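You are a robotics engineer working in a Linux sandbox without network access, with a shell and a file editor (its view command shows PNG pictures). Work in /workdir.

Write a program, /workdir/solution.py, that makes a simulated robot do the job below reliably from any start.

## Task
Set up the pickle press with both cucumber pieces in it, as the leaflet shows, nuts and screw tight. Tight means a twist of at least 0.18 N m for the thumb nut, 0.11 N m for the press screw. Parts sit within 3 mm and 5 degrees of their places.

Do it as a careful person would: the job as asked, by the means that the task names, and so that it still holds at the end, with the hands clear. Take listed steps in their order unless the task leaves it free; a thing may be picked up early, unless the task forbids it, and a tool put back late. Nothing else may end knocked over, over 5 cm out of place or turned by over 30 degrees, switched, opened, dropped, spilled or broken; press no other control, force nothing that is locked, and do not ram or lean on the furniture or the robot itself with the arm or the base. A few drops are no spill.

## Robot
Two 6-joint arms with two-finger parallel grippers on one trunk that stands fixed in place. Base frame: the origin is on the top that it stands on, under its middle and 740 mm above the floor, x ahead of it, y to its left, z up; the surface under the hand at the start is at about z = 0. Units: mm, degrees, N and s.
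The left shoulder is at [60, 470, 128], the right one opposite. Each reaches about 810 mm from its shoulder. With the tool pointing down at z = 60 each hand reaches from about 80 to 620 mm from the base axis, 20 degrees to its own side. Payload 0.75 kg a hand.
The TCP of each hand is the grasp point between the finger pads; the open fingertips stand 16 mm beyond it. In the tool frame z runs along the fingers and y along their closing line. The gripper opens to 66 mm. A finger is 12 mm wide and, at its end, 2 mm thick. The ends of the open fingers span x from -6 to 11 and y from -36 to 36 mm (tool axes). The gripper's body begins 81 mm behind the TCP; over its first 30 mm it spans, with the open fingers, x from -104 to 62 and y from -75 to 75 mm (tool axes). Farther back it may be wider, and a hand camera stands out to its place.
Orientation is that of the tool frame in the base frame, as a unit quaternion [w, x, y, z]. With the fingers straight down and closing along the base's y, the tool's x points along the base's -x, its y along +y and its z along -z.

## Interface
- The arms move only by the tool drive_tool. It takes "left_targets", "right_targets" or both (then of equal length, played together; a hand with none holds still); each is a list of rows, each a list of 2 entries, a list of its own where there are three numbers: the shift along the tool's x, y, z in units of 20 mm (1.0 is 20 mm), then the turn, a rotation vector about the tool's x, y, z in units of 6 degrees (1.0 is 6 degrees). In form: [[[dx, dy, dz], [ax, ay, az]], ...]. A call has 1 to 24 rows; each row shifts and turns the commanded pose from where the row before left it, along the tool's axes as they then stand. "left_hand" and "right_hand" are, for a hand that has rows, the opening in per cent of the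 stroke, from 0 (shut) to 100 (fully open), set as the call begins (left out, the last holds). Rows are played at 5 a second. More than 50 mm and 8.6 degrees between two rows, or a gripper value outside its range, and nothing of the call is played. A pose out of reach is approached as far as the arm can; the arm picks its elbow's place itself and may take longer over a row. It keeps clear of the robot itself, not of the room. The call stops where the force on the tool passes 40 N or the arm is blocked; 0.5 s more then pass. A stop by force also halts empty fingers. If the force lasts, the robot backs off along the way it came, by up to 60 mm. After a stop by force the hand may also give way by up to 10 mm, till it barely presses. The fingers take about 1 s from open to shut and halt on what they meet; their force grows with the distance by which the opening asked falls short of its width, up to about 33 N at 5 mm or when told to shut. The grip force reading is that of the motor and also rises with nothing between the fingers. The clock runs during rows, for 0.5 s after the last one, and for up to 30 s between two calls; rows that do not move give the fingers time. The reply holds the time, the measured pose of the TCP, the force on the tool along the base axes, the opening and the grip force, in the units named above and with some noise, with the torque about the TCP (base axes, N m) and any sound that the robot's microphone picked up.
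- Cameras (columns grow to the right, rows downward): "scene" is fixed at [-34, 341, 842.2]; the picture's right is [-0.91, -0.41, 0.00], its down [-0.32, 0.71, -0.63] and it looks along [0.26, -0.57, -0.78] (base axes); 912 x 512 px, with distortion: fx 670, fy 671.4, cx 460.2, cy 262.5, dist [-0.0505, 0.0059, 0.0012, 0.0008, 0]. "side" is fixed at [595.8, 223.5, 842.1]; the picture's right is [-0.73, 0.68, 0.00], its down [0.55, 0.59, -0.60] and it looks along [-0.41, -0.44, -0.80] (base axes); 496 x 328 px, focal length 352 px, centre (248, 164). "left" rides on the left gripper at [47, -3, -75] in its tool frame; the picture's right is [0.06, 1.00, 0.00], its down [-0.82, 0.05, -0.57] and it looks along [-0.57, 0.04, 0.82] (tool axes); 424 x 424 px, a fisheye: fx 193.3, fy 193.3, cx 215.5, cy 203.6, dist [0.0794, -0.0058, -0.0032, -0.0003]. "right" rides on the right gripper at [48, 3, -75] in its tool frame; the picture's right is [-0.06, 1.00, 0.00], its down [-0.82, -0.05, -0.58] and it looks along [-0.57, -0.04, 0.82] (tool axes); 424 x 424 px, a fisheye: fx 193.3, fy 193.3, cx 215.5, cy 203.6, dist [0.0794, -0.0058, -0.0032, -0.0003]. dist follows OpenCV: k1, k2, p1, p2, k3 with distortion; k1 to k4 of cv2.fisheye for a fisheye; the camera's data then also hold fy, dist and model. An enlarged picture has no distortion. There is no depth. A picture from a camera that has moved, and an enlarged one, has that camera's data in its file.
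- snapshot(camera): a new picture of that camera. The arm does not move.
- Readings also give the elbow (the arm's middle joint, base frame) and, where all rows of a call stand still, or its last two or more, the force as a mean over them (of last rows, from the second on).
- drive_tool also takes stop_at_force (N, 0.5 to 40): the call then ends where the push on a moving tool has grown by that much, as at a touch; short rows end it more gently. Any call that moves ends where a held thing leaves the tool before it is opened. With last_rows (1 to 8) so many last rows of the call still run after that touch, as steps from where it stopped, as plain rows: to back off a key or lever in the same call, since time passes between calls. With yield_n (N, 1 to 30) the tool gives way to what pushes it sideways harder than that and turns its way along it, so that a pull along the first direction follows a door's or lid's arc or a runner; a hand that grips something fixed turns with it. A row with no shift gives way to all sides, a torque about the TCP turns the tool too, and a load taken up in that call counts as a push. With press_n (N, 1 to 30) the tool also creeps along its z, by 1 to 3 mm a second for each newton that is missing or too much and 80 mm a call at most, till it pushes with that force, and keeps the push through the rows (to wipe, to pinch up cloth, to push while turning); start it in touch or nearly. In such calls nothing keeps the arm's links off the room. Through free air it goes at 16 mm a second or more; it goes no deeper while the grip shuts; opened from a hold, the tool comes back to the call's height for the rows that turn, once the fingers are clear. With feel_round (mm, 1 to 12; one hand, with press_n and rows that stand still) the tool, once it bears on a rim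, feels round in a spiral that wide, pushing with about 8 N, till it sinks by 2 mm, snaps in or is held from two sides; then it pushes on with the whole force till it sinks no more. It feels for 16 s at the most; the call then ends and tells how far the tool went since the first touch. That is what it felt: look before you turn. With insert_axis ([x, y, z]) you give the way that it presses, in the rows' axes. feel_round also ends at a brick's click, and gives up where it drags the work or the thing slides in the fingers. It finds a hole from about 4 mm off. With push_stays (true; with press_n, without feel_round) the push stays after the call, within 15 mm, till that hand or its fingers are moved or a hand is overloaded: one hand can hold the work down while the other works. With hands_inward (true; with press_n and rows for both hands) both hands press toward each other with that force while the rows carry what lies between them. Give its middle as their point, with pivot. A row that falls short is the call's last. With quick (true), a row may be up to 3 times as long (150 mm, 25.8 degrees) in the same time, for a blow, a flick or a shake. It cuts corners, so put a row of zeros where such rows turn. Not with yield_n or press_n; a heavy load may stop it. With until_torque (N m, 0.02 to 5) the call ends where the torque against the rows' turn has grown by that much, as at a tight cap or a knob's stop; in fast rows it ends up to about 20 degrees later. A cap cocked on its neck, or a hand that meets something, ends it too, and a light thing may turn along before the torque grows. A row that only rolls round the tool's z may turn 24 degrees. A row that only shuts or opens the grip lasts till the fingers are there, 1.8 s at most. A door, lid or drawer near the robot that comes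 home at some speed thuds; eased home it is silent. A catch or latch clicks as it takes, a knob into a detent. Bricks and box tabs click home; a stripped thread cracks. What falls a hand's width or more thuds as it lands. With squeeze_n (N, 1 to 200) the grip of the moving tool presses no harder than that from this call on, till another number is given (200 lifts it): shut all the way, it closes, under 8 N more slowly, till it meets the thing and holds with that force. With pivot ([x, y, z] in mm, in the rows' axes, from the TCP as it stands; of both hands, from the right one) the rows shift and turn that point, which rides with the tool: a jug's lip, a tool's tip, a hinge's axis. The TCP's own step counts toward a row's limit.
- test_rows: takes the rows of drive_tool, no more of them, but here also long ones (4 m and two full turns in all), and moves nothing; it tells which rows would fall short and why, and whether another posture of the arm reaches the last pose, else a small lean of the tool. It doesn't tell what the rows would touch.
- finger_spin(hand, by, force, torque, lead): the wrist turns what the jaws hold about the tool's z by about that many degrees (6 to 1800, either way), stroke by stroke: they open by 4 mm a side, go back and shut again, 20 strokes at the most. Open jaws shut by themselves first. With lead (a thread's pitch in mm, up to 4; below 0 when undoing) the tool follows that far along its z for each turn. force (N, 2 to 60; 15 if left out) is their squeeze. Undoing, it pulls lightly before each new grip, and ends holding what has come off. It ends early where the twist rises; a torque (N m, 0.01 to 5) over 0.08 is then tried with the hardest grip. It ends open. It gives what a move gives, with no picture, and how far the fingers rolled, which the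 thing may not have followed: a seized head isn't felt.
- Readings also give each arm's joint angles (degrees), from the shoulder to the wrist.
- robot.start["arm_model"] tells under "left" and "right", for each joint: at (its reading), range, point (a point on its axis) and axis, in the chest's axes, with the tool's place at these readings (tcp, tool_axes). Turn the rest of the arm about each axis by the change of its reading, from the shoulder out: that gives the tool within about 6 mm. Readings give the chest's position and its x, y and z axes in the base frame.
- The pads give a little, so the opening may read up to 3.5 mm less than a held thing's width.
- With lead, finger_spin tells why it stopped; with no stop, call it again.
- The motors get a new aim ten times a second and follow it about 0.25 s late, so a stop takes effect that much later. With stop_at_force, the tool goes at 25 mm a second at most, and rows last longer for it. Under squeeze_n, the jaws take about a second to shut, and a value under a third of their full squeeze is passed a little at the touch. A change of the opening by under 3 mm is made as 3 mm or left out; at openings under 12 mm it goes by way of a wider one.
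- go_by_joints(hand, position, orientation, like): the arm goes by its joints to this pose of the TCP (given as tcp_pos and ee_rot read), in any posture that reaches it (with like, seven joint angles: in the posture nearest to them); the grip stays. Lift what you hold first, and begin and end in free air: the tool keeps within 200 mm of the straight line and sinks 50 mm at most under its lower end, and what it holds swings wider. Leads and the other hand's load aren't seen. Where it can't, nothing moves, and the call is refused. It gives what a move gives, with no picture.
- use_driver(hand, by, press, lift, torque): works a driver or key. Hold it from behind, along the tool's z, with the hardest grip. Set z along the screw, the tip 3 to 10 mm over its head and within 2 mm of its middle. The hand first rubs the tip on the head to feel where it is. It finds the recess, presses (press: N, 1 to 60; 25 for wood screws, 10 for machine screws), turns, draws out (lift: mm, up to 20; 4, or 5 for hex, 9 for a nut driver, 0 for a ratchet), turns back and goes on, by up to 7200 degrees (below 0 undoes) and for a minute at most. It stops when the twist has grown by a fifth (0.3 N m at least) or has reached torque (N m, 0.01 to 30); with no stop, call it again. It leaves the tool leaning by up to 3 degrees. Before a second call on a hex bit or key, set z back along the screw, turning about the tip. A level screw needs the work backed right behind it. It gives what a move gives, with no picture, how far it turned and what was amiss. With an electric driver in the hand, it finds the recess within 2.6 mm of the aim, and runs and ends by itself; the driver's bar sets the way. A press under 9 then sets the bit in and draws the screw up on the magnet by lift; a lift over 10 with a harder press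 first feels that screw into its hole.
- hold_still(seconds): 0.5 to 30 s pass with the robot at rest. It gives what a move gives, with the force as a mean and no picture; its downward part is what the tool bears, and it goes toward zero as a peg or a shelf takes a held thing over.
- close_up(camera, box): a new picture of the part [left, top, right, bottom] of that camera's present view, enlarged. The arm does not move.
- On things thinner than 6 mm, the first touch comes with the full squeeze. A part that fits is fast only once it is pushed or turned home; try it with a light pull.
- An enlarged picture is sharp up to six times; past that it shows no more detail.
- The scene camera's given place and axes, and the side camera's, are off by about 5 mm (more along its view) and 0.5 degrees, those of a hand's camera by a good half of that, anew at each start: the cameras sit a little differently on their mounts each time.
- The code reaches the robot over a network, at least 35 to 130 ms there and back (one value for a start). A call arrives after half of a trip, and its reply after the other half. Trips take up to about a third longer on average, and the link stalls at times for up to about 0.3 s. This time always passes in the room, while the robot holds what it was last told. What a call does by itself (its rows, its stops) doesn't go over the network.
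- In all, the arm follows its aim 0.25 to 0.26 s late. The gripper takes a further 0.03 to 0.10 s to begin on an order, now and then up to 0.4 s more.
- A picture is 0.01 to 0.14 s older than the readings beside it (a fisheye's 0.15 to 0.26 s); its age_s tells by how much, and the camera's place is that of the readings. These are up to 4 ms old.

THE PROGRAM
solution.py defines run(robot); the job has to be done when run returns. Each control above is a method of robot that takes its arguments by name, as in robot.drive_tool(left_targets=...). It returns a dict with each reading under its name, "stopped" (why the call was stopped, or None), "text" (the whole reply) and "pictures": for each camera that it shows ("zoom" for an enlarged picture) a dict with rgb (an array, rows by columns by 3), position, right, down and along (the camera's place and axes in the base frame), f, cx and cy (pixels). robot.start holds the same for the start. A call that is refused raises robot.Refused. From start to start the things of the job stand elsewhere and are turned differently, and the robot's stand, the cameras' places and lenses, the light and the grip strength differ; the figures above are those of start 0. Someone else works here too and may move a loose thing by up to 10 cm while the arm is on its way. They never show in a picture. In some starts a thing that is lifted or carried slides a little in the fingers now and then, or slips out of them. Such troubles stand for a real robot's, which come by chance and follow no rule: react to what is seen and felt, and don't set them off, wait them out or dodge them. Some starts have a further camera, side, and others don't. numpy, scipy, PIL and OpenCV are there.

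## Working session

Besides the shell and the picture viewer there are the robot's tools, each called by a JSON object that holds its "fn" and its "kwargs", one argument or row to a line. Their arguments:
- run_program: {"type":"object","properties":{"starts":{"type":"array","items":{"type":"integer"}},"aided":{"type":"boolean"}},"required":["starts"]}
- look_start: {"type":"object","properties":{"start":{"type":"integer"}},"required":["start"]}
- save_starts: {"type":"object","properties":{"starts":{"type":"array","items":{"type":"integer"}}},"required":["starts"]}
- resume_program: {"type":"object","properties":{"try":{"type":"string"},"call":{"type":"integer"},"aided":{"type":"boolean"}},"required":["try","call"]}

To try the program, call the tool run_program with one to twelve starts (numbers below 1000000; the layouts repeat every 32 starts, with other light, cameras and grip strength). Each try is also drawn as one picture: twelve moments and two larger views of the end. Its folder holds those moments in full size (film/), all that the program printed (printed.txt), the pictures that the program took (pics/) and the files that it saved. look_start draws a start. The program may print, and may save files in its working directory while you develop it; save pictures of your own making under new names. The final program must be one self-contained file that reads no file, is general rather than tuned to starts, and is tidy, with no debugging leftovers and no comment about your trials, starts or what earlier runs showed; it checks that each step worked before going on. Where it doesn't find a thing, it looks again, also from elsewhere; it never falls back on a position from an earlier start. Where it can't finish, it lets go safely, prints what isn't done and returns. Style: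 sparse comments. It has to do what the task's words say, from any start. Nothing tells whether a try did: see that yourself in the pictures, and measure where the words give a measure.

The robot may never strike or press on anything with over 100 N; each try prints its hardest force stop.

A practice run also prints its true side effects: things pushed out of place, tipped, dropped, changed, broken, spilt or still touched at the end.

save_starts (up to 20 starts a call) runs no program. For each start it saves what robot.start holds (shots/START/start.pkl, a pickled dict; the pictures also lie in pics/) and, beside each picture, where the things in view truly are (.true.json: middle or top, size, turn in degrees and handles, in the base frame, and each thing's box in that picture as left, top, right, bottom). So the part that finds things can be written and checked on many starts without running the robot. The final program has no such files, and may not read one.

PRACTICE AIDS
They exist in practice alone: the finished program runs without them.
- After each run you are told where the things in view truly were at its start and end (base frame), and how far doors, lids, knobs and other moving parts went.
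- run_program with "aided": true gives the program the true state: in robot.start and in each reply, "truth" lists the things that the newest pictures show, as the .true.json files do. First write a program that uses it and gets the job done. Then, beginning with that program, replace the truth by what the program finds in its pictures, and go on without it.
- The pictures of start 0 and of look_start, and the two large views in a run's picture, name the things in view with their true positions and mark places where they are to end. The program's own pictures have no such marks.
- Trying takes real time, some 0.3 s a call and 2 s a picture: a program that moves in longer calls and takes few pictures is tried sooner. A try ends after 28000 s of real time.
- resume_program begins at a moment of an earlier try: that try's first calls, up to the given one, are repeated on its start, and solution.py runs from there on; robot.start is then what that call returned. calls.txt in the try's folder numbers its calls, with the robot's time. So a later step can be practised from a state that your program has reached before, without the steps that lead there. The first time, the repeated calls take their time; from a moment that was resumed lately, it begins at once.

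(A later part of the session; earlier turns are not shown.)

```bash
cd /workdir; for r in 067_start168 067_start148; do echo "=== $r"; awk '/checkpoint lay_lid/{f=1} f' runs/$r/log.txt | cut -c1-220 | head -90; done
```

```text
=== 067_start168
[ 275.9] == checkpoint lay_lid call 148
[ 275.9] PLAN yoke [  92.29 -253.97   -0.17] right final=True cost 0.4 lean 0 G [20.  0. 19.] goal [340.9  -75.63  92.5 ] tilt 0>1
[ 280.5]   refit #151 True yoke [  92.42 -253.98    0.16] h74.8 t0.1 s1.00/320
[ 285.9]   settle [1.34 3.14 0.22] -> [-0.26 -0.09  2.13  0.07  0.24  0.06] 3 True
[ 288.7]   picked #157 w 33.3 off [ 0.88  0.03 -0.54 -0.14  0.15 -0.05]
[ 294.6]   refit #161 True yoke [341.76 -76.18 145.58] h87.6 t0.8 s0.90/219
[ 294.6]   inspect #161 w 33.3 off [ 1.26  0.11 -0.52 -0.28 -0.13 -0.03] yoke [341.76 -76.18 145.58] h87.6 t0.8 s0.90/219
[ 294.6]   refit #161 True frame [340.41 -74.38   0.15] h87.7 t0.5 s0.98/93
[ 300.0]   settle [ 1.11  1.28 -0.21] -> [-0.16 -0.41  1.13  0.18 -0.07 -0.06] 3 True
[ 301.6]   sink True [-1.29  0.48 -2.98] F [-2.6 -2.8  0.9]
[ 309.8]   sink False [ -1.48  -1.12 -11.05] F [-1.7 -3.1 15.8]
[ 309.8]   lower #170 [ 1.48  1.12 10.05  0.02 -0.39 -0.04] F [-1.7 -3.1 15.8]
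[ 314.4]   refit #175 True frame [340.94 -74.47   0.04] h87.7 t0.5 s0.87/144
[ 314.4]   refit #175 True yoke [342.63 -75.   111.57] h87.1 t8.8 s0.67/217
[ 314.4]   check #175 [ 0.94 -0.18 19.54  8.29  1.66 -0.43]
[ 314.4] PLAN yoke [342.63 -75.   111.57] right final=True cost 0.7 lean 9 G [20.  0. 19.] goal [341.69 -74.81  92.04] tilt 9>1
[ 317.5]   refit #178 True yoke [342.42 -75.43 111.5 ] h87.1 t8.7 s0.70/225
[ 320.6]   settle [2.03 1.41 4.89] -> [0.23 0.3  2.05 0.09 0.05 0.14] 1 True
[ 323.4]   settle [-0.02 -0.6  -3.38] -> [ 0.19 -0.35  1.27  0.07  0.19  0.19] 1 True
[ 324.8]   picked #183 w 33.3 off [ 0.11  0.01 -1.49 -0.2  -0.08 -0.16]
[ 328.4]   refit #187 True yoke [340.72 -71.88 127.52] h87.2 t16.4 s0.75/191
[ 328.4]   inspect #187 w 33.3 off [ -2.64   0.42   5.86  -1.47 -17.17  -0.01] yoke [340.72 -71.88 127.52] h87.2 t16.4 s0.75/191
[ 328.4]   refit #187 False frame [340.94 -74.47   0.04] h87.7 t0.5 s0.87/144
[ 331.8] STOPPED drive_tool stopped in row 9 (right hand): the arm was blocked; the commanded pose is now the measured one
[ 336.5] STOPPED drive_tool stopped in row 7 (right hand): the held thing left the tool; the commanded pose is now the measured one
[ 340.0]   refit #193 False frame [340.94 -74.47   0.04] h87.7 t0.5 s0.87/144
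[ 345.4]   refit #195 False frame [340.94 -74.47   0.04] h87.7 t0.5 s0.87/144
[ 353.2]   refit #197 False frame [340.94 -74.47   0.04] h87.7 t0.5 s0.87/144
[ 359.8]   refit #199 False frame [340.94 -74.47   0.04] h87.7 t0.5 s0.87/144
[ 365.8]   refit #201 False frame [340.94 -74.47   0.04] h87.7 t0.5 s0.87/144
[ 365.8] !! find_frame Failed the press frame was not found again 1607
[ 365.8] Traceback (most recent call last):
  File "trial", line 13, in run
  File "x", line 11, in <module>
  File "solution.py", line 1942, in fit_yoke
    self.bring(yoke, lambda: halves(self.room.frame.T @ shift(z=SHOULDER_Z)), put)
    ~~~~~~~~~~^^^^^^^^^^^^^^^^^^^^^^^^^^^^^^^^^^^^^^^^^^^^^^^^^^^^^^^^^^^^^^^^^^^^
  File "solution.py", line 1693, in bring
    if arrived(thing) or self.advance(thing, goals(), put):
                         ~~~~~~~~~~~~^^^^^^^^^^^^^^^^^^^^^
  File "solution.py", line 1688, in advance
    return move.final and put(move.arm, move.grip, inv(self.room.frame.T) @ move.goal)
                          ~~~^^^^^^^^^^^^^^^^^^^^^^^^^^^^^^^^^^^^^^^^^^^^^^^^^^^^^^^^^
  File "solution.py", line 1937, in put
    self.build_in(arm, grip, place, 55, STUD_TOP - SHOULDER_Z, FINE * (1.2, 1.2, 1, 0.7, 0.7, 0.17), 12)
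    ~~~~~~~~~~~~~^^^^^^^^^^^^^^^^^^^^^^^^^^^^^^^^^^^^^^^^^^^^^^^^^^^^^^^^^^^^^^^^^^^^^^^^^^^^^^^^^^^^^^^
  File "solution.py", line 1626, in build_in
    self.hover(arm, grip, place, height, aside)
    ~~~~~~~~~~^^^^^^^^^^^^^^^^^^^^^^^^^^^^^^^^^
  File "solution.py", line 1617, in hover
    self.find_frame(arm)
    ~~~~~~~~~~~~~~~^^^^^
  File "hooks", line 40, in g
  File "solution.py", line 1607, in find_frame
    raise Failed("the press frame was not found again")
<run_path>.Failed: the press frame was not found again

[ 365.8] wall 440
=== 067_start148
[ 298.4] == checkpoint lay_lid call 165
[ 298.4] PLAN yoke [277.72 -32.18  -0.  ] right final=True cost 1.2 lean 0 G [20.  0. 19.] goal [395.22 -70.14  91.64] tilt 0>0
[ 302.3]   refit #168 True yoke [278.26 -31.64   0.35] h97.8 t0.1 s1.00/331
[ 307.0]   picked #171 w 33.3 off [ 0.7   0.04 -1.16 -0.12  0.11 -0.01]
[ 311.0] STOPPED drive_tool stopped in row 7 (right hand): the held thing left the tool; the commanded pose is now the measured one
[ 317.3]   spot #177 False yoke [297.04 -37.27 140.57] h96.8 t0.5 s1.00/331
[ 321.8]   spot #179 False yoke [297.04 -37.27 140.57] h96.8 t0.5 s1.00/331
[ 329.2]   spot #182 False yoke [297.04 -37.27 140.57] h96.8 t0.5 s1.00/331
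[ 346.5]   spot #192 False yoke [297.04 -37.27 140.57] h96.8 t0.5 s1.00/331
[ 365.8]   spot #203 False yoke [297.04 -37.27 140.57] h96.8 t0.5 s1.00/331
[ 393.0]   spot #218 False yoke [297.04 -37.27 140.57] h96.8 t0.5 s1.00/331
[ 421.5]   spot #233 False yoke [297.04 -37.27 140.57] h96.8 t0.5 s1.00/331
[ 421.5] Traceback (most recent call last):
  File "trial", line 13, in run
  File "x", line 11, in <module>
  File "solution.py", line 1942, in fit_yoke
    self.bring(yoke, lambda: halves(self.room.frame.T @ shift(z=SHOULDER_Z)), put)
    ~~~~~~~~~~^^^^^^^^^^^^^^^^^^^^^^^^^^^^^^^^^^^^^^^^^^^^^^^^^^^^^^^^^^^^^^^^^^^^
  File "solution.py", line 1693, in bring
    if arrived(thing) or self.advance(thing, goals(), put):
                         ~~~~~~~~~~~~^^^^^^^^^^^^^^^^^^^^^
  File "solution.py", line 1688, in advance
    return move.final and put(move.arm, move.grip, inv(self.room.frame.T) @ move.goal)
                          ~~~^^^^^^^^^^^^^^^^^^^^^^^^^^^^^^^^^^^^^^^^^^^^^^^^^^^^^^^^^
  File "solution.py", line 1937, in put
    self.build_in(arm, grip, place, 55, STUD_TOP - SHOULDER_Z, FINE * (1.2, 1.2, 1, 0.7, 0.7, 0.17), 12)
    ~~~~~~~~~~~~~^^^^^^^^^^^^^^^^^^^^^^^^^^^^^^^^^^^^^^^^^^^^^^^^^^^^^^^^^^^^^^^^^^^^^^^^^^^^^^^^^^^^^^^
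  File "solution.py", line 1626, in build_in
    self.hover(arm, grip, place, height, aside)
    ~~~~~~~~~~^^^^^^^^^^^^^^^^^^^^^^^^^^^^^^^^^
  File "solution.py", line 1613, in hover
    self.carry(arm, grip, frame.T @ place, height, aside)
    ~~~~~~~~~~^^^^^^^^^^^^^^^^^^^^^^^^^^^^^^^^^^^^^^^^^^^
  File "solution.py", line 1561, in carry
    self.lose(arm)
    ~~~~~~~~~^^^^^
  File "solution.py", line 1509, in lose
    self.search(thing, arm)
    ~~~~~~~~~~~^^^^^^^^^^^^
  File "solution.py", line 1431, in search
    raise Failed(f"the {thing.kind} was not found")
<run_path>.Failed: the yoke was not found

[ 421.5] wall 449
```

```bash
cd /workdir && cat src/70_plan.py; cat src/40_find.py
```

```text
# ---------------------------------------------------------------- choosing grips

HOVER = 50.0
COMFORT = {"cucumber": 3, "screw": 25}  # the room that the hand likes to have round it at the part's goal
LEANS = ((0, 0), (16, 4), (-16, 4), (28, 8), (-28, 8))
TIPPING = ((40, -50, 0), (-50, 40, 12), (0, 0, 25), (20, 20, 30), (-20, -20, 30))  # first lean, last lean, cost

# G is the tool's pose in the part's frame; a grip that is not final serves only to move the part elsewhere.
Grip = namedtuple("Grip", "G opening width cost final")
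Move = namedtuple("Move", "cost arm grip goal final")
NO_MOVE = Move(np.inf, None, None, None, False)


def pinch(x, y, z, yaw, lean):
    """The tool from above with its fingertips at this place, leaning about the closing line."""
    return flat(x, y, z + 0.09 * abs(lean), yaw) @ DOWN @ shift(z=-4) @ turn(y=lean) @ shift(z=-12)


def unrolled(thing):
    """The pose of a cucumber or screw with its y axis level; a screw may also stand on its knob."""
    axis = thing.T[:3, 2]
    if thing.kind == "cucumber":
        return flat(*thing.p, heading(axis)) @ turn(y=tilt(thing.T))
    if thing.kind == "screw" and axis[2] < -0.8:
        return flat(*thing.p, heading(thing.p - (60, np.copysign(470, thing.p[1]), 0))) @ turn(x=180)
    if thing.kind == "screw":
        return flat(*thing.p, heading(-axis)) @ turn(y=-tilt(thing.T))
    return thing.T


def screw_grips():
    """A lying screw can be stood up only with the hand leaning over its knob and the camera on the side of its shaft."""
    grips = [Grip(pinch(0, 0, -5, yaw, 0) @ shift(-1.5), 60, 42, 6, True) for yaw in range(0, 360, 45)]
    for flip, roll in itertools.product((0, 180), (0, 20, -20)):
        def at(z, lean, back):
            return shift(z=z) @ turn(z=roll) @ turn(y=90 - lean) @ turn(z=flip) @ DOWN @ shift(-3, 0, -back)

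        for (lean, cost), opening in itertools.product(LEANS, (52,) if roll else (60, 51)):
            final = flip == 180 and lean > 20
            cost = cost * (not final) + (60 - opening) / 3 + abs(roll) / 3
            grips.append(Grip(at(0, lean, 9 if roll else 3), opening, 42, cost, final))
        grips += [Grip(at(-28, lean, 6), 26, 12, 4 + abs(roll) / 5 - lean / 4, False) for lean in (0, -20, -45)]
    return grips


def grips_of(thing):
    kind, rounds, grips = thing.kind, range(0, 360, 20), []
    if kind == "screw":
        return screw_grips()
    for lean, cost in LEANS + ((4, 2), (-4, 2)) * (kind == "nut"):
        if kind == "dish":
            walls = [(x, s * (DISH_W - DISH_WALL) / 2, 0, abs(x) / 10) for s in (-1, 1) for x in (-20, 0, 20)]
            walls += [(s * (DISH_L - DISH_WALL) / 2, 0, 90, 12) for s in (-1, 1)]
            grips += [Grip(pinch(x, y, DISH_H - 24, yaw + flip, lean), 26, DISH_WALL, cost + more, True)
                      for x, y, yaw, more in walls for flip in (0, 180)]
        elif kind == "cucumber":
            grips += [Grip(turn(y=-90) @ turn(x=roll) @ pinch(x, 0, -7, flip, lean), opening, 30,
                           cost + abs(x) / 6 + abs(roll) / 5 + (48 - opening) / 3, True)
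                      for x in (0, -25, 25) for flip in (0, 180) for roll, opening in ((0, 48), (0, 38), (15, 40), (-15, 40))]
        elif kind == "yoke":
            grips += [Grip(turn(z=flip) @ pinch(x, 0, 3, 0, lean), 52, 34, cost + abs(x - 20) / 8, True)
                      for x in (-45, -20, 0, 20, 45) for flip in (0, 180)]
        else:
            grips += [Grip(pinch(0, 0, 12 if kind == "lid" else 5, yaw, lean) @ shift(-2), 46, 28, cost,
                           kind == "lid" or abs(lean) < 5) for yaw in rounds]
    return grips


def awkwardness(arm, T, opening, skip, comfort=12.0):
    """What speaks against a pose of the hand; infinite if it cannot be taken."""
    if not arm.reaches(T) or not arm.reaches(shift(z=6) @ T):
        return np.inf
    q = arm.rig.solve(T)
    balls = arm.balls(q, hand_balls(opening))
    body = balls[balls[:, 3] > 0]
    if tilt(T) < 160:
        balls = np.vstack([balls, body - np.r_[HOVER * T[:3, 2], 0]])
    gaps = arm.room.gaps(balls, skip)
    tight = min(gaps[:-1].min(), (body[:, 2] - body[:, 3]).min() - 6)
    if tight < 0.5:
        return np.inf
    limits = np.minimum(q - Q_LOW, Q_HIGH - q)
    return (18 * max(0, 1 - tight / comfort) ** 2 + max(0, 15 - gaps[-1]) / 4 + np.maximum(0, 12 - limits).sum() / 3
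            + max(0, 15 - arm.elbow_room(q)) / 4 + abs(q[5]) / 90 + 10 * sum(norm(between(T, F)) < 14 for F in arm.failures))


def free_spots(room, thing):
    """Places on the table where the thing has room, the best first."""
    skin, spots = thing.skin(), []
    base = {"cucumber": shift(z=CUCUMBER_R) @ turn(y=90), "screw": shift(z=21) @ turn(y=-90)}.get(thing.kind, pose())
    turned = [turn(z=yaw) @ base for yaw in ((0,) if thing.kind == "nut" else range(0, 360, 30))]
    balls = np.array([np.column_stack([apply(T, skin), np.zeros(len(skin))]) for T in turned])
    for x, y in itertools.product(range(130, 450, 25), range(-400, 260, 25)):
        for T, gap in zip(turned, room.gaps(balls + (x, y, 0, 0), [thing]).min(0)):
            if gap > 9:
                spots.append((max(0, 40 - gap) / 3 + norm(thing.p[:2] - (x, y)) / 150, shift(x, y) @ T))
    return sorted(spots, key=lambda s: s[0])


def tipping(arms, room, nut):
    """A quarter turn of an overturned nut toward upright, or a move to where there is room for that."""
    flipped, spots, moves = tilt(nut.T) > 135, free_spots(room, nut), []
    middle = apply(nut.T, (0, 0, 6 if flipped else 10))
    yaws = range(0, 360, 20) if flipped else heading(nut.T[:3, 2]) + vec(0, 180)

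    def hand(x, y, z, yaw, lean):
        return flat(x, y, z, yaw) @ DOWN @ turn(y=lean) @ shift(-3.5, 0, -12)

    for arm in arms:
        near = [(cost, *T[:2, 3]) for cost, T in spots if 250 < norm(T[:2, 3] - arm.shoulder[:2]) < 580][:20]
        ends = [(cost + sum(awkwardness(arm, hand(x, y, 10, way, lean), 46, [nut], 30) for lean in TIPPING[0][:2]), x, y, way)
                for cost, x, y in near for way in range(0, 360, 30)]
        for (cost, x, y, way), yaw, (first, last, more) in itertools.product(sorted(ends)[:1], yaws, TIPPING):
            G = inv(nut.T) @ hand(*middle, yaw, first)
            goal = hand(x, y, 0, way, last) @ inv(G)
            if tilt(goal) < tilt(nut.T) + 45:
                goal = shift(z=-apply(goal, nut.skin())[:, 2].min()) @ goal
                start = more + awkwardness(arm, nut.T @ G, 46, [nut], 30)
                moves.append(Move(start + cost, arm, Grip(G, 46, 28, 0, False), goal, False))
    return min(moves, key=lambda m: m.cost, default=NO_MOVE)


def plan(arms, room, thing, goals):
    """The next move of a part: straight to one of its goals, or to a spot from where that can be done."""
    if thing.kind == "nut" and tilt(thing.T) > 45:
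        return tipping(arms, room, thing)
    thing.T = unrolled(thing)
    skip, comfort = room.all(thing.kind) if thing.kind == "cucumber" else [thing], COMFORT.get(thing.kind, 12)
    starts, ends, moves = [], [], []
    for arm, grip in itertools.product(arms, grips_of(thing)):
        start = grip.cost + awkwardness(arm, thing.T @ grip.G, grip.opening, [thing])
        costs = [awkwardness(arm, goal @ grip.G, grip.width + 4, skip, comfort) for goal in goals if grip.final] or [np.inf]
        starts.append((start, arm, grip))
        ends.append((min(costs) + grip.cost, arm, grip))
        moves.append(Move(start + min(costs), arm, grip, goals[np.argmin(costs)], True))
    best = min(moves, key=lambda m: m.cost)
    starts, ends = (sorted((o for o in options if o[0] < np.inf), key=lambda o: o[0])[:40] for options in (starts, ends))

    def cheapest(options, spot):
        found = np.inf, None, None
        for cost, arm, grip in options:
            if cost < found[0] and norm(spot[:2, 3] - arm.shoulder[:2]) < 680:
                found = min(found, (cost + awkwardness(arm, spot @ grip.G, grip.opening, [thing]), arm, grip),
                            key=lambda o: o[0])
        return found

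    if starts and ends and best.cost > 18 + ends[0][0]:
        tried = 0
        for cost, spot in free_spots(room, thing):
            if tried > 40 or 14 + cost + starts[0][0] + ends[0][0] > best.cost:
                break
            second = cheapest(ends, spot)[0]
            first, arm, grip = cheapest(starts, spot) if second < np.inf else (np.inf, None, None)
            tried += first < np.inf
            best = min(best, Move(14 + cost + first + second, arm, grip, spot, False), key=lambda m: m.cost)
    return best


def dragging(arms, room, thing):
    """An arm, its pose with the fingertips on top of a part that is hemmed in, and the shift that frees the part most."""
    skin = apply(thing.T, thing.skin())
    balls, top = np.column_stack([skin, np.zeros(len(skin))]), skin[:, 2].max()

    def freedom(way):
        gaps = room.gaps(balls + np.outer((0, 0.15, 0.4, 0.7, 1), np.r_[way, 0])[:, None], [thing]).min(0)
        return min(gaps[-1], 30) + 5 * min(0, gaps.min() - gaps[0])

    way = max((apply(turn(z=a), (length, 0, 0)) for length in (25, 45) for a in range(0, 360, 15)), key=freedom)
    poses = [flat(*thing.p[:2], top, yaw) @ DOWN @ shift(-4, 0, -16) for yaw in range(0, 360, 15)]
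    cost, arm, T = min(((awkwardness(arm, T, 20, [thing]) + awkwardness(arm, pose(way) @ T, 20, [thing]), arm, T)
                        for arm in arms for T in poses), key=lambda o: o[0])
    if cost == np.inf:
        raise Failed(f"no hand can get at the {thing.kind}")
    return arm, inv(thing.T) @ T, pose(way)


# ---------------------------------------------------------------- finding things

TABLE = (-60, 620, -620, 440)

# colour, height at which it shows, length, width, corner radius, turn after which it looks the same
PATTERNS = {
    "frame": ("wood", 16, 226, 132, 2, 180), "yoke": ("wood", 12, 216, 36, 1, 180), "lid": ("wood", 6, 118, 74, 8, 180),
    "stand": ("wood", 15, 51, 51, 1, 90), "board": ("straw", 6, 100, 112, 1, 180), "nut": ("brass", 11, 28, 28, 14, 0),
    "cucumber": ("green", 15, 98, 30, 4, 180), "screw": ("red", 21, 25, 41, 5, 180), "cartridge": ("blue", 75, 54, 54, 27, 0),
    "dish": ("bead", DISH_H - 1.5, DISH_L - 3, DISH_W - 3, 8.5, 180),
}


def colour_maps(view):
    """How much each pixel looks like each material, and which pixels show the table's things at all."""
    if view.colours is None:
        hue, sat, val = cv2.split(cv2.cvtColor(view.rgb / 255, cv2.COLOR_RGB2HSV))
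        hue = (hue + 60) % 360 - 60

        def over(v, level, soft):
            return np.clip((v - level) / soft + 0.5, 0, 1)

        def shade(low, high, saturation):
            return over(hue, low, 4) * over(-hue, -high, 4) * over(sat, saturation, 0.1) * over(val, 0.2, 0.1)

        size = 2 * int(max(2, view.f[0] / 80)) + 1
        red, blue = view.rgb[..., 0], view.rgb[..., 2]
        dark, cool = (cv2.morphologyEx(v, cv2.MORPH_BLACKHAT, np.ones((size, size))) for v in (red, red - blue))
        bead = over(dark, 12, 12) * over(cool, 5, 6) * over(blue - red, -10, 10)
        maps = dict(
            wood=shade(16, 40, 0.2), brass=shade(39, 60, 0.55), green=shade(72, 140, 0.22), red=shade(-18, 12, 0.35),
            straw=shade(41, 64, 0.22), blue=shade(190, 220, 0.42), bead=cv2.dilate(bead, np.ones((2, 2))),
            clear=(view.mask == 0) & ((val > 0.24) | (sat > 0.35)))
        view.colours = {name: np.uint8(share * 255) for name, share in maps.items()}
    return view.colours


def plan_view(views, colour, cells):
    """The share of a colour at these points, over all the views, and where any view sees them."""
    total = weight = np.zeros(cells.shape[:2], np.float32)
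    for view in views:
        uv, maps, ray = view.project(cells), colour_maps(view), view.origin - cells
        steep = np.clip(unit(ray)[..., 2] - 0.45, 0, 1)
        w = view.inside(uv) * (sample(maps["clear"], uv) / 255) * steep * view.f[0] / norm(ray, axis=-1)
        total, weight = total + w * sample(maps[colour], uv) / 255, weight + w
    return np.float32(total / (weight + 1e-6)), np.float32(weight > 0.01)


def candidates(kind, views, others, area, floor, count):
    """The likeliest places of a thing that lies on this floor: (score, x, y, yaw)."""
    colour, height, length, width, r, period = PATTERNS[kind]
    cell = 2.5 if kind == "dish" else np.clip(length / 30, 2.5, 5)
    x, y = np.meshgrid(np.arange(area[0], area[1], cell), np.arange(area[2], area[3], cell), indexing="ij")
    cells = np.dstack([x, y, np.full_like(x, floor + height)])
    share, seen = plan_view(views, colour, cells)
    for other in others:
        if other.kind in PATTERNS and other.kind != "dish" and floor < 1 and other.p[2] < 30:
            level = cells * (1, 1, 0) + (0, 0, other.p[2] + (other.kind not in ("cucumber", "screw")))
            if other.kind != "board" or kind == "nut":
                seen *= other.distance(level) > 1
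    half = int((np.hypot(length, width) / 2 + 14) / cell)
    grid = np.dstack([*np.mgrid[-half:half + 1, -half:half + 1] * cell, np.zeros((2 * half + 1,) * 2)])
    best, turned = np.full_like(share, -1), np.zeros_like(share)
    for yaw in np.arange(0, period or 1, 5 if length > 100 else 9):
        d = prism_distance(apply(turn(z=-yaw), grid), (length, width, r, -999, 999, 0, 0))
        inner, outer = (np.abs(d) < 2.2, np.abs(np.abs(d) - 9) < 3) if kind == "dish" else (d < -1, np.abs(d - 8) < 4)
        (a, na), (b, nb) = ([cv2.filter2D(m, -1, np.float32(k / k.sum()), borderType=cv2.BORDER_CONSTANT)
                             for m in (share * seen, seen)] for k in (inner, outer))
        score = a / np.maximum(na, 0.7) - b / np.maximum(nb, 0.3)
        turned[score > best] = yaw
        best = np.maximum(best, score)
    out = []
    while len(out) < count and best.max() > 0.15:
        i = np.unravel_index(best.argmax(), best.shape)
        out.append((best[i], x[i], y[i], turned[i]))
        best[np.hypot(x - x[i], y - y[i]) < max(0.7 * min(length, width), 0.3 * length)] = -1
    return out


def lying(kind, x, y, floor, yaw, fallen):
    """The ways in which a thing may lie whose colour shows at this place."""
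    if kind == "nut" and fallen:
        ways = [(flat(x, y, floor, yaw), RESTING)] + [
            (flat(x, y, floor + 13, way) @ turn(y=90) @ shift(z=-9), RESTING) for way in range(0, 360, 30)]
    elif kind == "cucumber":
        ways = [(flat(x, y, floor + CUCUMBER_R + 1, yaw) @ turn(y=90), vec(30, 30, 3, 4, 4, 20))]
    elif kind == "screw":
        ways = [(flat(x, y, floor + 21, yaw + flip) @ turn(y=-lean), vec(30, 30, 1, 1.5, 1.5, 20))
                for flip in (0, 180) for lean in (90, 68)] + [(shift(x, y, floor + KNOB_HALF) @ turn(x=180), RESTING)]
    else:
        ways = [(flat(x, y, floor, yaw), RESTING)]
    return [Thing(kind, T, sigma) for T, sigma in ways]


def best_views(views, thing, count):
    def worth(view):
        uv = view.project(thing.p + np.mgrid[-1:2, -1:2, 0:1].reshape(3, -1).T * min(PATTERNS[thing.kind][2:4]) / 2)
        return view.shows(uv).mean() * view.f[0] / norm(view.origin - thing.p) * unit(view.origin - thing.p)[2]
    return sorted(views, key=worth, reverse=True)[:count]


def find(kind, views, others=(), area=TABLE, floor=0.0, count=4, fallen=False):
    """Things of this kind whose outlines fit the views, the most convincing first."""
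    found = []
    for score, x, y, yaw in candidates(kind, views, others, area, floor, count):
        ways = lying(kind, x, y, floor, yaw, fallen)
        for thing in ways:
            fit(best_views(views, thing, 4), [thing], (8, 4, 2), others)
            if kind == "nut" and thing.support > 0.75:
                break
        thing = max(ways, key=lambda t: t.support * (t.seen if kind == "screw" else 1))
        thing.score = score
        if thing.support > 0.35 and thing.seen >= 12 and norm(thing.p[:2] - (x, y)) < 20:
            found.append(thing)
    return sorted(found, key=lambda t: -t.score * t.support)


def right_way(view, nut):
    """The pose of a nut that lies flat, turned over if need be: only its underside shows the round hub."""
    middle = apply(nut.T, (0, 0, NUT_H / 2))
    if 45 < tilt(nut.T) < 135 or unit(view.origin - middle)[2] < 0.75:
        return nut.T
    r, a = np.mgrid[6.3:10.5:0.3, 0:2 * np.pi:0.036]
    face = sample(view.rgb, view.project(middle + np.dstack([r * np.cos(a), r * np.sin(a), 0 * r + NUT_H / 2])))
    hub = np.abs(np.diff(face, axis=0)).mean() > 1.35 * np.abs(np.diff(face, axis=1)).mean()
    return nut.T if hub == (tilt(nut.T) > 90) else nut.T @ shift(z=NUT_H) @ turn(x=180)
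```

```bash
cd /workdir && python3 dev/calls.py 067_start168 161 192 | cut -c1-200; python3 dev/show.py 067_start168 4 160 174 175 177 186 187 193 201; cp /tmp/a.png /tmp/b.png;  python3 dev/show.py 067_start148 3 177 179 182; sed -n 1,208p src/20_parts.py
```

```text
161 close_up
162 296.4 4 roll 0 {} [339.9, -46.0, 148.9] lean 3 q [29.9, 62.1, -30.5] w 33.3 F [0.7, 0.6, 1.5]
163 297.6 3 roll 0 {} [340.7, -43.3, 146.3] lean 3 q [30.5, 61.5, -30.4] w 33.3 F [-0.9, -1.3, -0.2]
164 298.8 3 roll 0 {} [340.4, -44.0, 147.2] lean 3 q [30.5, 61.3, -30.4] w 33.3 F [-4.9, -6.8, -3.8]
165 300.0 3 roll 0 {} [341.2, -44.2, 147.4] lean 3 q [30.6, 61.2, -30.2] w 33.3 F [-3.7, -5.0, -1.4]
166 301.6 5 roll 0 {} [342.6, -44.9, 141.2] lean 2 q [31.3, 61.1, -30.1] w 33.3 F [-2.6, -2.8, 0.9]
167 304.0 9 roll 0 {} [342.6, -45.6, 137.7] lean 4 q [28.7, 66.1, -29.8] w 33.3 F [0.1, -2.5, 11.8]
168 306.0 7 roll 0 {} [343.0, -44.9, 128.1] lean 3 q [30.0, 65.9, -29.9] w 33.3 F [-4.5, -7.2, 13.0]
169 307.8 6 roll 0 {} [342.7, -44.3, 125.4] lean 3 q [30.5, 65.6, -29.9] w 33.3 F [-3.6, -6.3, 13.0]
170 309.8 6 roll 0 {} [342.5, -43.5, 122.7] lean 3 q [30.9, 65.3, -30.0] w 33.3 F [-1.7, -3.1, 15.8]
171 311.0 2 roll 0 {'hand': 69.7} [340.6, -42.6, 107.3] lean 1 q [32.6, 65.4, -29.7] w 46.2 F [-0.4, 0.4, 1.4]
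172 312.8 6 roll 0 {} [340.7, -40.3, 160.2] lean 2 q [32.1, 56.2, -29.6] w 46.2 F [-4.2, -7.4, -2.5]
173 314.4 5 roll 0 {'hand': 100.0} [341.9, -39.0, 182.2] lean 2 q [32.6, 51.1, -29.6] w 65.9 F [-5.1, -8.0, -4.0]
174 snapshot
175 close_up
176 317.5 6 roll 0 {'hand': 100.0} [348.3, -56.0, 190.2] lean 11 q [24.0, 64.5, -33.6] w 65.9 F [6.2, 7.9, 2.3]
177 snapshot
178 close_up
179 319.3 4 roll 0 {'hand': 78.8} [342.8, -55.9, 163.3] lean 11 q [24.0, 69.4, -33.8] w 52.2 F [1.3, 1.2, 2.4]
180 320.6 3 roll 0 {} [344.5, -54.9, 166.2] lean 11 q [24.0, 69.0, -33.9] w 52.2 F [-5.5, -5.8, -2.6]
181 322.1 5 roll 0 {} [343.6, -49.4, 139.9] lean 12 q [24.9, 72.7, -33.9] w 52.2 F [0.1, 0.6, 1.7]
182 323.4 3 roll 0 {} [343.5, -49.5, 135.2] lean 11 q [25.4, 72.7, -33.9] w 52.2 F [-0.6, -2.6, 0.1]
183 324.8 2 roll 0 {'ze_n': 200, 'hand': 0.0} [343.4, -49.5, 135.0] lean 11 q [25.4, 72.7, -33.9] w 33.3 F [-2.2, -3.9, 2.8]
184 326.1 4 roll 0 {} [341.5, -51.7, 139.2] lean 11 q [25.4, 71.9, -34.2] w 33.3 F [-1.3, -0.8, -12.8]
185 328.4 8 roll 0 {} [341.2, -45.4, 153.9] lean 2 q [31.4, 58.5, -30.5] w 33.3 F [-4.2, -4.3, -9.0]
186 snapshot
187 close_up
188 331.8 19 roll 36 {} [357.6, -97.3, 207.7] lean 8 q [32.2, 47.2, -30.7] w 34.0 F [-7.1, -7.5, -11.9]
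189 333.2 4 roll 0 {} [357.9, -95.3, 233.5] lean 9 q [35.4, 36.5, -30.6] w 34.0 F [-9.8, -8.6, -11.3]
190 334.0 1 roll 0 {} [358.0, -95.3, 234.3] lean 9 q [35.5, 36.2, -30.6] w 34.0 F [-3.8, -3.1, -7.7]
191 336.5 20 roll 32 {} [363.6, -162.1, 286.1] lean 6 q [23.0, 46.8, -30.7] w 0.0 F [1.7, 2.1, 1.3]
192 340.0 14 roll 61 {'hand': 100.0} [308.3, -9.8, 270.2] lean 20 q [25.8, 47.8, 1.8] w 65.9 F [-4.0, 7.4, -4.1]
[160, 174, 175, 177, 186, 187, 193, 201]
[177, 179, 182]


# ---------------------------------------------------------------- the parts

BASE_TOP, SEAT_Z, SEAT_TOP, SHOULDER_Z, STUD_TOP, POST_X = 20.0, 22.0, 28.0, 92.0, 124.0, 90.0
DISH_L, DISH_W, DISH_H, DISH_WALL, DISH_FLOOR = 130.0, 85.0, 50.0, 3.0, 4.0
CUCUMBER_R, LID_H, YOKE_H, NUT_H, HUB_H, STAND_H = 15.0, 30.0, 16.0, 16.0, 4.0, 22.0
KNOB_HALF, LOBES, SCREW_TIP = 9.0, 1.4, -51.0
NUT_START, NUT_END, SCREW_START, SCREW_END = 115.0, 108.0, 154.0, 137.0

# Solids are upright prisms: length, width, corner radius, bottom, top, x of the middle, wall.
SOLIDS = {
    "frame": [(224, 130, 2, 0, BASE_TOP, 0, 0), (147, 102, 12, BASE_TOP, SEAT_TOP, 0, 6)]
    + [(16, 16, 8, BASE_TOP, SHOULDER_Z, x, 0) for x in (-POST_X, POST_X)]
    + [(8, 8, 4, SHOULDER_Z, STUD_TOP, x, 0) for x in (-POST_X, POST_X)],
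    "dish": [(DISH_L, DISH_W, 10, 0, DISH_H, 0, DISH_WALL), (DISH_L, DISH_W, 10, 0, DISH_FLOOR, 0, 0)],
    "cucumber": [(30, 30, 15, -50, 50, 0, 0)],
    "lid": [(118, 73, 8, 0, 8, 0, 0), (28, 28, 14, 8, LID_H, 0, 0)],
    "yoke": [(216, 34, 1, 0, YOKE_H, 0, 0)],
    "nut": [(28, 28, 14, HUB_H, NUT_H, 0, 0), (17, 17, 8.5, 0, HUB_H, 0, 0)],
    "screw": [(42, 42, 21, -KNOB_HALF, KNOB_HALF, 0, 0), (12, 12, 6, SCREW_TIP, -KNOB_HALF, 0, 0)],
    "stand": [(48, 48, 1, 0, STAND_H, 0, 0)],
    "board": [(100, 112, 1, 0, 9, 0, 0)],
    "cartridge": [(54, 54, 27, 0, 75, 0, 0)],
}


def prism_distance(P, solid):
    length, width, r, bottom, top, x, wall = solid
    a, b = np.abs(P[..., 0] - x) - length / 2 + r, np.abs(P[..., 1]) - width / 2 + r
    side = np.hypot(np.maximum(a, 0), np.maximum(b, 0)) + np.minimum(np.maximum(a, b), 0) - r
    if wall:
        side = np.abs(side + wall / 2) - wall / 2
    up = np.maximum(bottom - P[..., 2], P[..., 2] - top)
    return np.hypot(np.maximum(side, 0), np.maximum(up, 0)) + np.minimum(np.maximum(side, up), 0)


@lru_cache(maxsize=None)
def rim_points(length, width, r, step=4.0):
    """Points round a rounded rectangle, with their outward normals."""
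    points, normals = [], []
    for k in range(4):
        a, b = (length / 2, width / 2) if k % 2 == 0 else (width / 2, length / 2)
        n, m = int(2 * (b - r) / step), (int(np.clip(r / 2, 4, 7)) if r > 2.5 else 0)
        arc = (np.arange(m) + 0.5) * np.pi / 2 / max(m, 1)
        out = np.column_stack([np.cos(arc), np.sin(arc), 0 * arc])
        side = np.column_stack([np.full(n, a), ((np.arange(n) + 0.5) / max(n, 1) * 2 - 1) * (b - r), np.zeros(n)])
        R = turn(z=90 * k)
        points.append(apply(R, np.vstack([side, vec(a - r, b - r, 0) + r * out])))
        normals.append(apply(R, np.vstack([np.tile(vec(1, 0, 0), (n, 1)), out])))
    return np.vstack(points), np.vstack(normals)


# An edge is (points, tangents, outward directions, look); the look says what changes across it.

def loop(length, width, r, z, look, x=0.0):
    P, N = rim_points(length, width, r)
    return P + (x, 0, z), np.cross((0, 0, 1), N), N, look


def ring(r, z, look, x=0.0):
    return loop(2 * r, 2 * r, r, z, look, x)


def outline(eye, length, width, r, bottom, top, look):
    P, T, N, _ = loop(length, width, r, 0, look)
    near = ((eye - P) * N).sum(1) > 0
    if eye[2] < bottom:
        near = ~near
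    P[:, 2] = np.where(near, bottom, top)
    return P, T, N, look


def end_arc(eye, r, z, outward, look):
    """The half of an end face's rim that is part of the outline."""
    P, T, N, _ = ring(r, z, look)
    keep = (unit(eye - P) * N).sum(1) * np.sign((z - eye[2]) * outward) > 0.12
    return P[keep], T[keep], unit(N[keep] + (0, 0, outward)), look


def knob_rims(eye, outward):
    """At a grazing angle the knob's end face may look pale, and then its near rim shows."""
    slope = (eye[2] * outward - 8) / norm(eye[:2])
    P, T, N, look = ring(20.2, 8.3 * outward, "band")
    near = ((unit(eye - P) * N).sum(1) > 0.12) & (-0.45 < slope < (0.25 if outward > 0 else 0.05))
    rims = [(P[near], T[near], 0 * N[near] + (0, 0, outward), look)]
    return rims if -0.45 < slope < 0.05 else rims + [end_arc(eye, 20.6, 7.6 * outward, outward, "red")]


def flanks(eye, r, bottom, top, look, x=0.0):
    d = eye[:2] - (x, 0)
    z = np.linspace(bottom, top, max(3, int((top - bottom) / 2.5)) if norm(d) > 1.3 * r else 0)
    a = np.arctan2(d[1], d[0]) + np.arccos(min(1, r / (norm(d) + 1e-9))) * np.repeat([1, -1], len(z))
    N = np.column_stack([np.cos(a), np.sin(a), 0 * a])
    return r * N + np.column_stack([0 * a + x, 0 * a, np.tile(z, 2)]), np.tile(vec(0, 0, 1), (len(a), 1)), N, look


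def edges_of(kind, eye):
    if kind == "frame":
        studs = [e for x in (-POST_X, POST_X)
                 for e in (flanks(eye, 4, SHOULDER_Z + 3, STUD_TOP - 2, "steel", x), ring(3, STUD_TOP, "steel", x))]
        return [outline(eye, 224, 130, 1, 0, BASE_TOP, "wood")] + studs
    if kind == "dish":
        return [loop(DISH_L - 2.4, DISH_W - 2.4, 8.8, DISH_H - 0.8, "bead")]
    if kind == "cucumber":
        return [flanks(eye, 14.7, -48, 48, "green")] + [
            end_arc(eye, 14.7, 49.8 * s, s, "green") for s in (-1, 1)]
    if kind == "lid":
        return [outline(eye, 117.2, 72.2, 8, 0, 8, "wood"), ring(10.5, LID_H, "disc")]
    if kind == "yoke":
        return [outline(eye, 215.6, 33.6, 1, 0, YOKE_H, "wood"), ring(6.5, YOKE_H, "hole"), ring(12, YOKE_H, "insert")] + [
            ring(4.6, YOKE_H, "hole", x) for x in (-POST_X, POST_X)]
    if kind == "nut":
        rise = unit(eye - (0, 0, NUT_H / 2))[2]
        if abs(rise) > 0.55:
            return [ring(13.85, NUT_H if rise > 0 else HUB_H, "brass"), ring(4.37, NUT_H if rise > 0 else 0.8, "bore")]
        return [flanks(eye, 13.5, HUB_H + 1, NUT_H - 1, "brass"), flanks(eye, 8.5, 0.5, HUB_H - 1, "brass")] + [
            end_arc(eye, r, z, way, "brass") for r, z, way in ((13.7, NUT_H, 1), (13.7, HUB_H, -1), (8.5, 0, -1))]
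    if kind == "screw":
        return [flanks(eye, 5.8, SCREW_TIP + 9, -12, "steel"), end_arc(eye, 3.8, SCREW_TIP + 0.7, -1, "tip"),
                flanks(eye, 21.2, -5, 5, "red")] + knob_rims(eye, -1) + knob_rims(eye, 1)
    if kind == "stand":
        return [outline(eye, 48, 48, 1, 0, STAND_H, "wood"), ring(6.2, STAND_H, "hole")]
    if kind == "cartridge":
        return [ring(27, 75, "disc")]
    return [outline(eye, 100, 112, 1, 0, 8, "brass")]


# Weights of red, green and blue that give a value which rises outward across the edge.
LOOKS = {
    "wood": (-1, 0, 1), "hole": (1, 0, 0), "bore": (0.5, 0.5, -0.7), "disc": (1, 0, -1), "insert": (0, -0.6, 1),
    "green": (0.5, -1, 0.62), "red": (-1, 1, 0), "brass": (-0.5, -0.5, 1), "dark": (0.4, 0.3, 0.3),
    "bead": (1, 0, -0.6), "band": (0, 1, 0),
}

RESTING = vec(30, 30, 0.3, 0.15, 0.15, 20)


class Thing:
    def __init__(self, kind, T, sigma=RESTING, solids=None):
        self.kind, self.T, self.sigma, self.solids = kind, T, sigma, solids or SOLIDS[kind]
        self.axes = np.eye(3)  # of sigma, which says how far a fit may move the thing
        self.score, self.support, self.seen = 0.0, 0.0, 0

    @property
    def p(self):
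        return self.T[:3, 3]

    def distance(self, P):
        Q = apply(inv(self.T), P)
        return np.min([prism_distance(Q, s) for s in self.solids], axis=0)

    def edges(self, origin):
        return edges_of(self.kind, apply(inv(self.T), origin))

    def skin(self):
        """Points on the surface, in the thing's own frame."""
        return np.vstack([rim_points(length, width, r, 14)[0][::1 + (2 * r == width)] + (x, 0, z)
                          for length, width, r, bottom, top, x, _ in self.solids
                          for z in np.linspace(bottom, top, 2 + int((top - bottom) / 25))])


# The finger's cross-section along the tool's z: z, x from, x to, y from, y to (y from the pad).
FINGER = np.array([(16, -1, 9.5, 0, 2), (-35, -22, 19, 6, 21), (-48, -27, 29, 8, 25), (-60, -31, 27, 9, 25),
                   (-72, -22, 23, 10, 25)], float)


def finger_points(width, side, low=-72.0, high=16.0, step=6.0):
    z = np.linspace(low, high, int((high - low) / step) + 1)
    x0, x1, y0, y1 = (np.interp(z, FINGER[::-1, 0], FINGER[::-1, k]) for k in (1, 2, 3, 4))
    return np.vstack([np.column_stack([x0 + (x1 - x0) * a, side * (width / 2 + y), z])
                      for a in np.linspace(0, 1, 4) for y in (y0, y1)])


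def gripper_pieces(width):
    rail = np.array([(x, y, z) for x, z in ((-22, -66), (22, -74)) for y in (-75, -30, 0, 30, 75)], float)
    return [finger_points(width, s, *span) for s in (-1, 1) for span in ((-35, 16), (-72, -36))] + [rail]


# The rest of the hand as balls (x, y, z, radius): rail, the two cameras, motor and wrist.
BODY = np.array([(0, y, -99, 23) for y in (-56, -28, 0, 28, 56)] + [(48, 0, -82, 17), (30, 0, -105, 20)]
                + [(x, y, z, 22) for x, z in ((-50, -116), (-84, -116), (-99, -128)) for y in (-6, 6)]
                + [(0, 0, z, 38) for z in (-130, -165, -200)], float)
HULL = [(204, 180, 10, -240, -60, -28, 0), (80, 120, 10, -60, 26, 0, 0)]


@lru_cache(maxsize=64)
def hand_balls(width):
    fingers = np.vstack([finger_points(width, s, step=9.0) for s in (-1, 1)])
    return np.vstack([np.column_stack([fingers, np.zeros(len(fingers))]), BODY])


class Fingers(Thing):
    """The open fingers, whose outline shows where the camera sits on the hand."""

    def __init__(self, view):
        super().__init__("fingers", view.tool, vec(4, 4, 4, 1e-3, 1e-3, 1e-3), [(1, 1, 0, 0, 1, 0, 0)])
        self.width = view.width

    def edges(self, origin):
        lines = (((8.5, 0.2, 16), (0, 0.2, 16), (0, -1, 0.5)), ((-1.4, 0.45, 14), (-17, 5.3, -24), (-1, -1, 0)),
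                 ((9.8, 2.5, 14), (16.6, 15.1, -20), (1, 1, 0)))
        out = []
        for side, (a, b, n) in itertools.product((-1, 1), lines):
            mirror = vec(1, side, 1)
            P = (np.linspace(a, b, 14) + (0, self.width / 2, 0)) * mirror
            out.append((P, np.tile(unit(P[1] - P[0]), (14, 1)), np.tile(unit(vec(*n)) * mirror, (14, 1)), "dark"))
        return out
```

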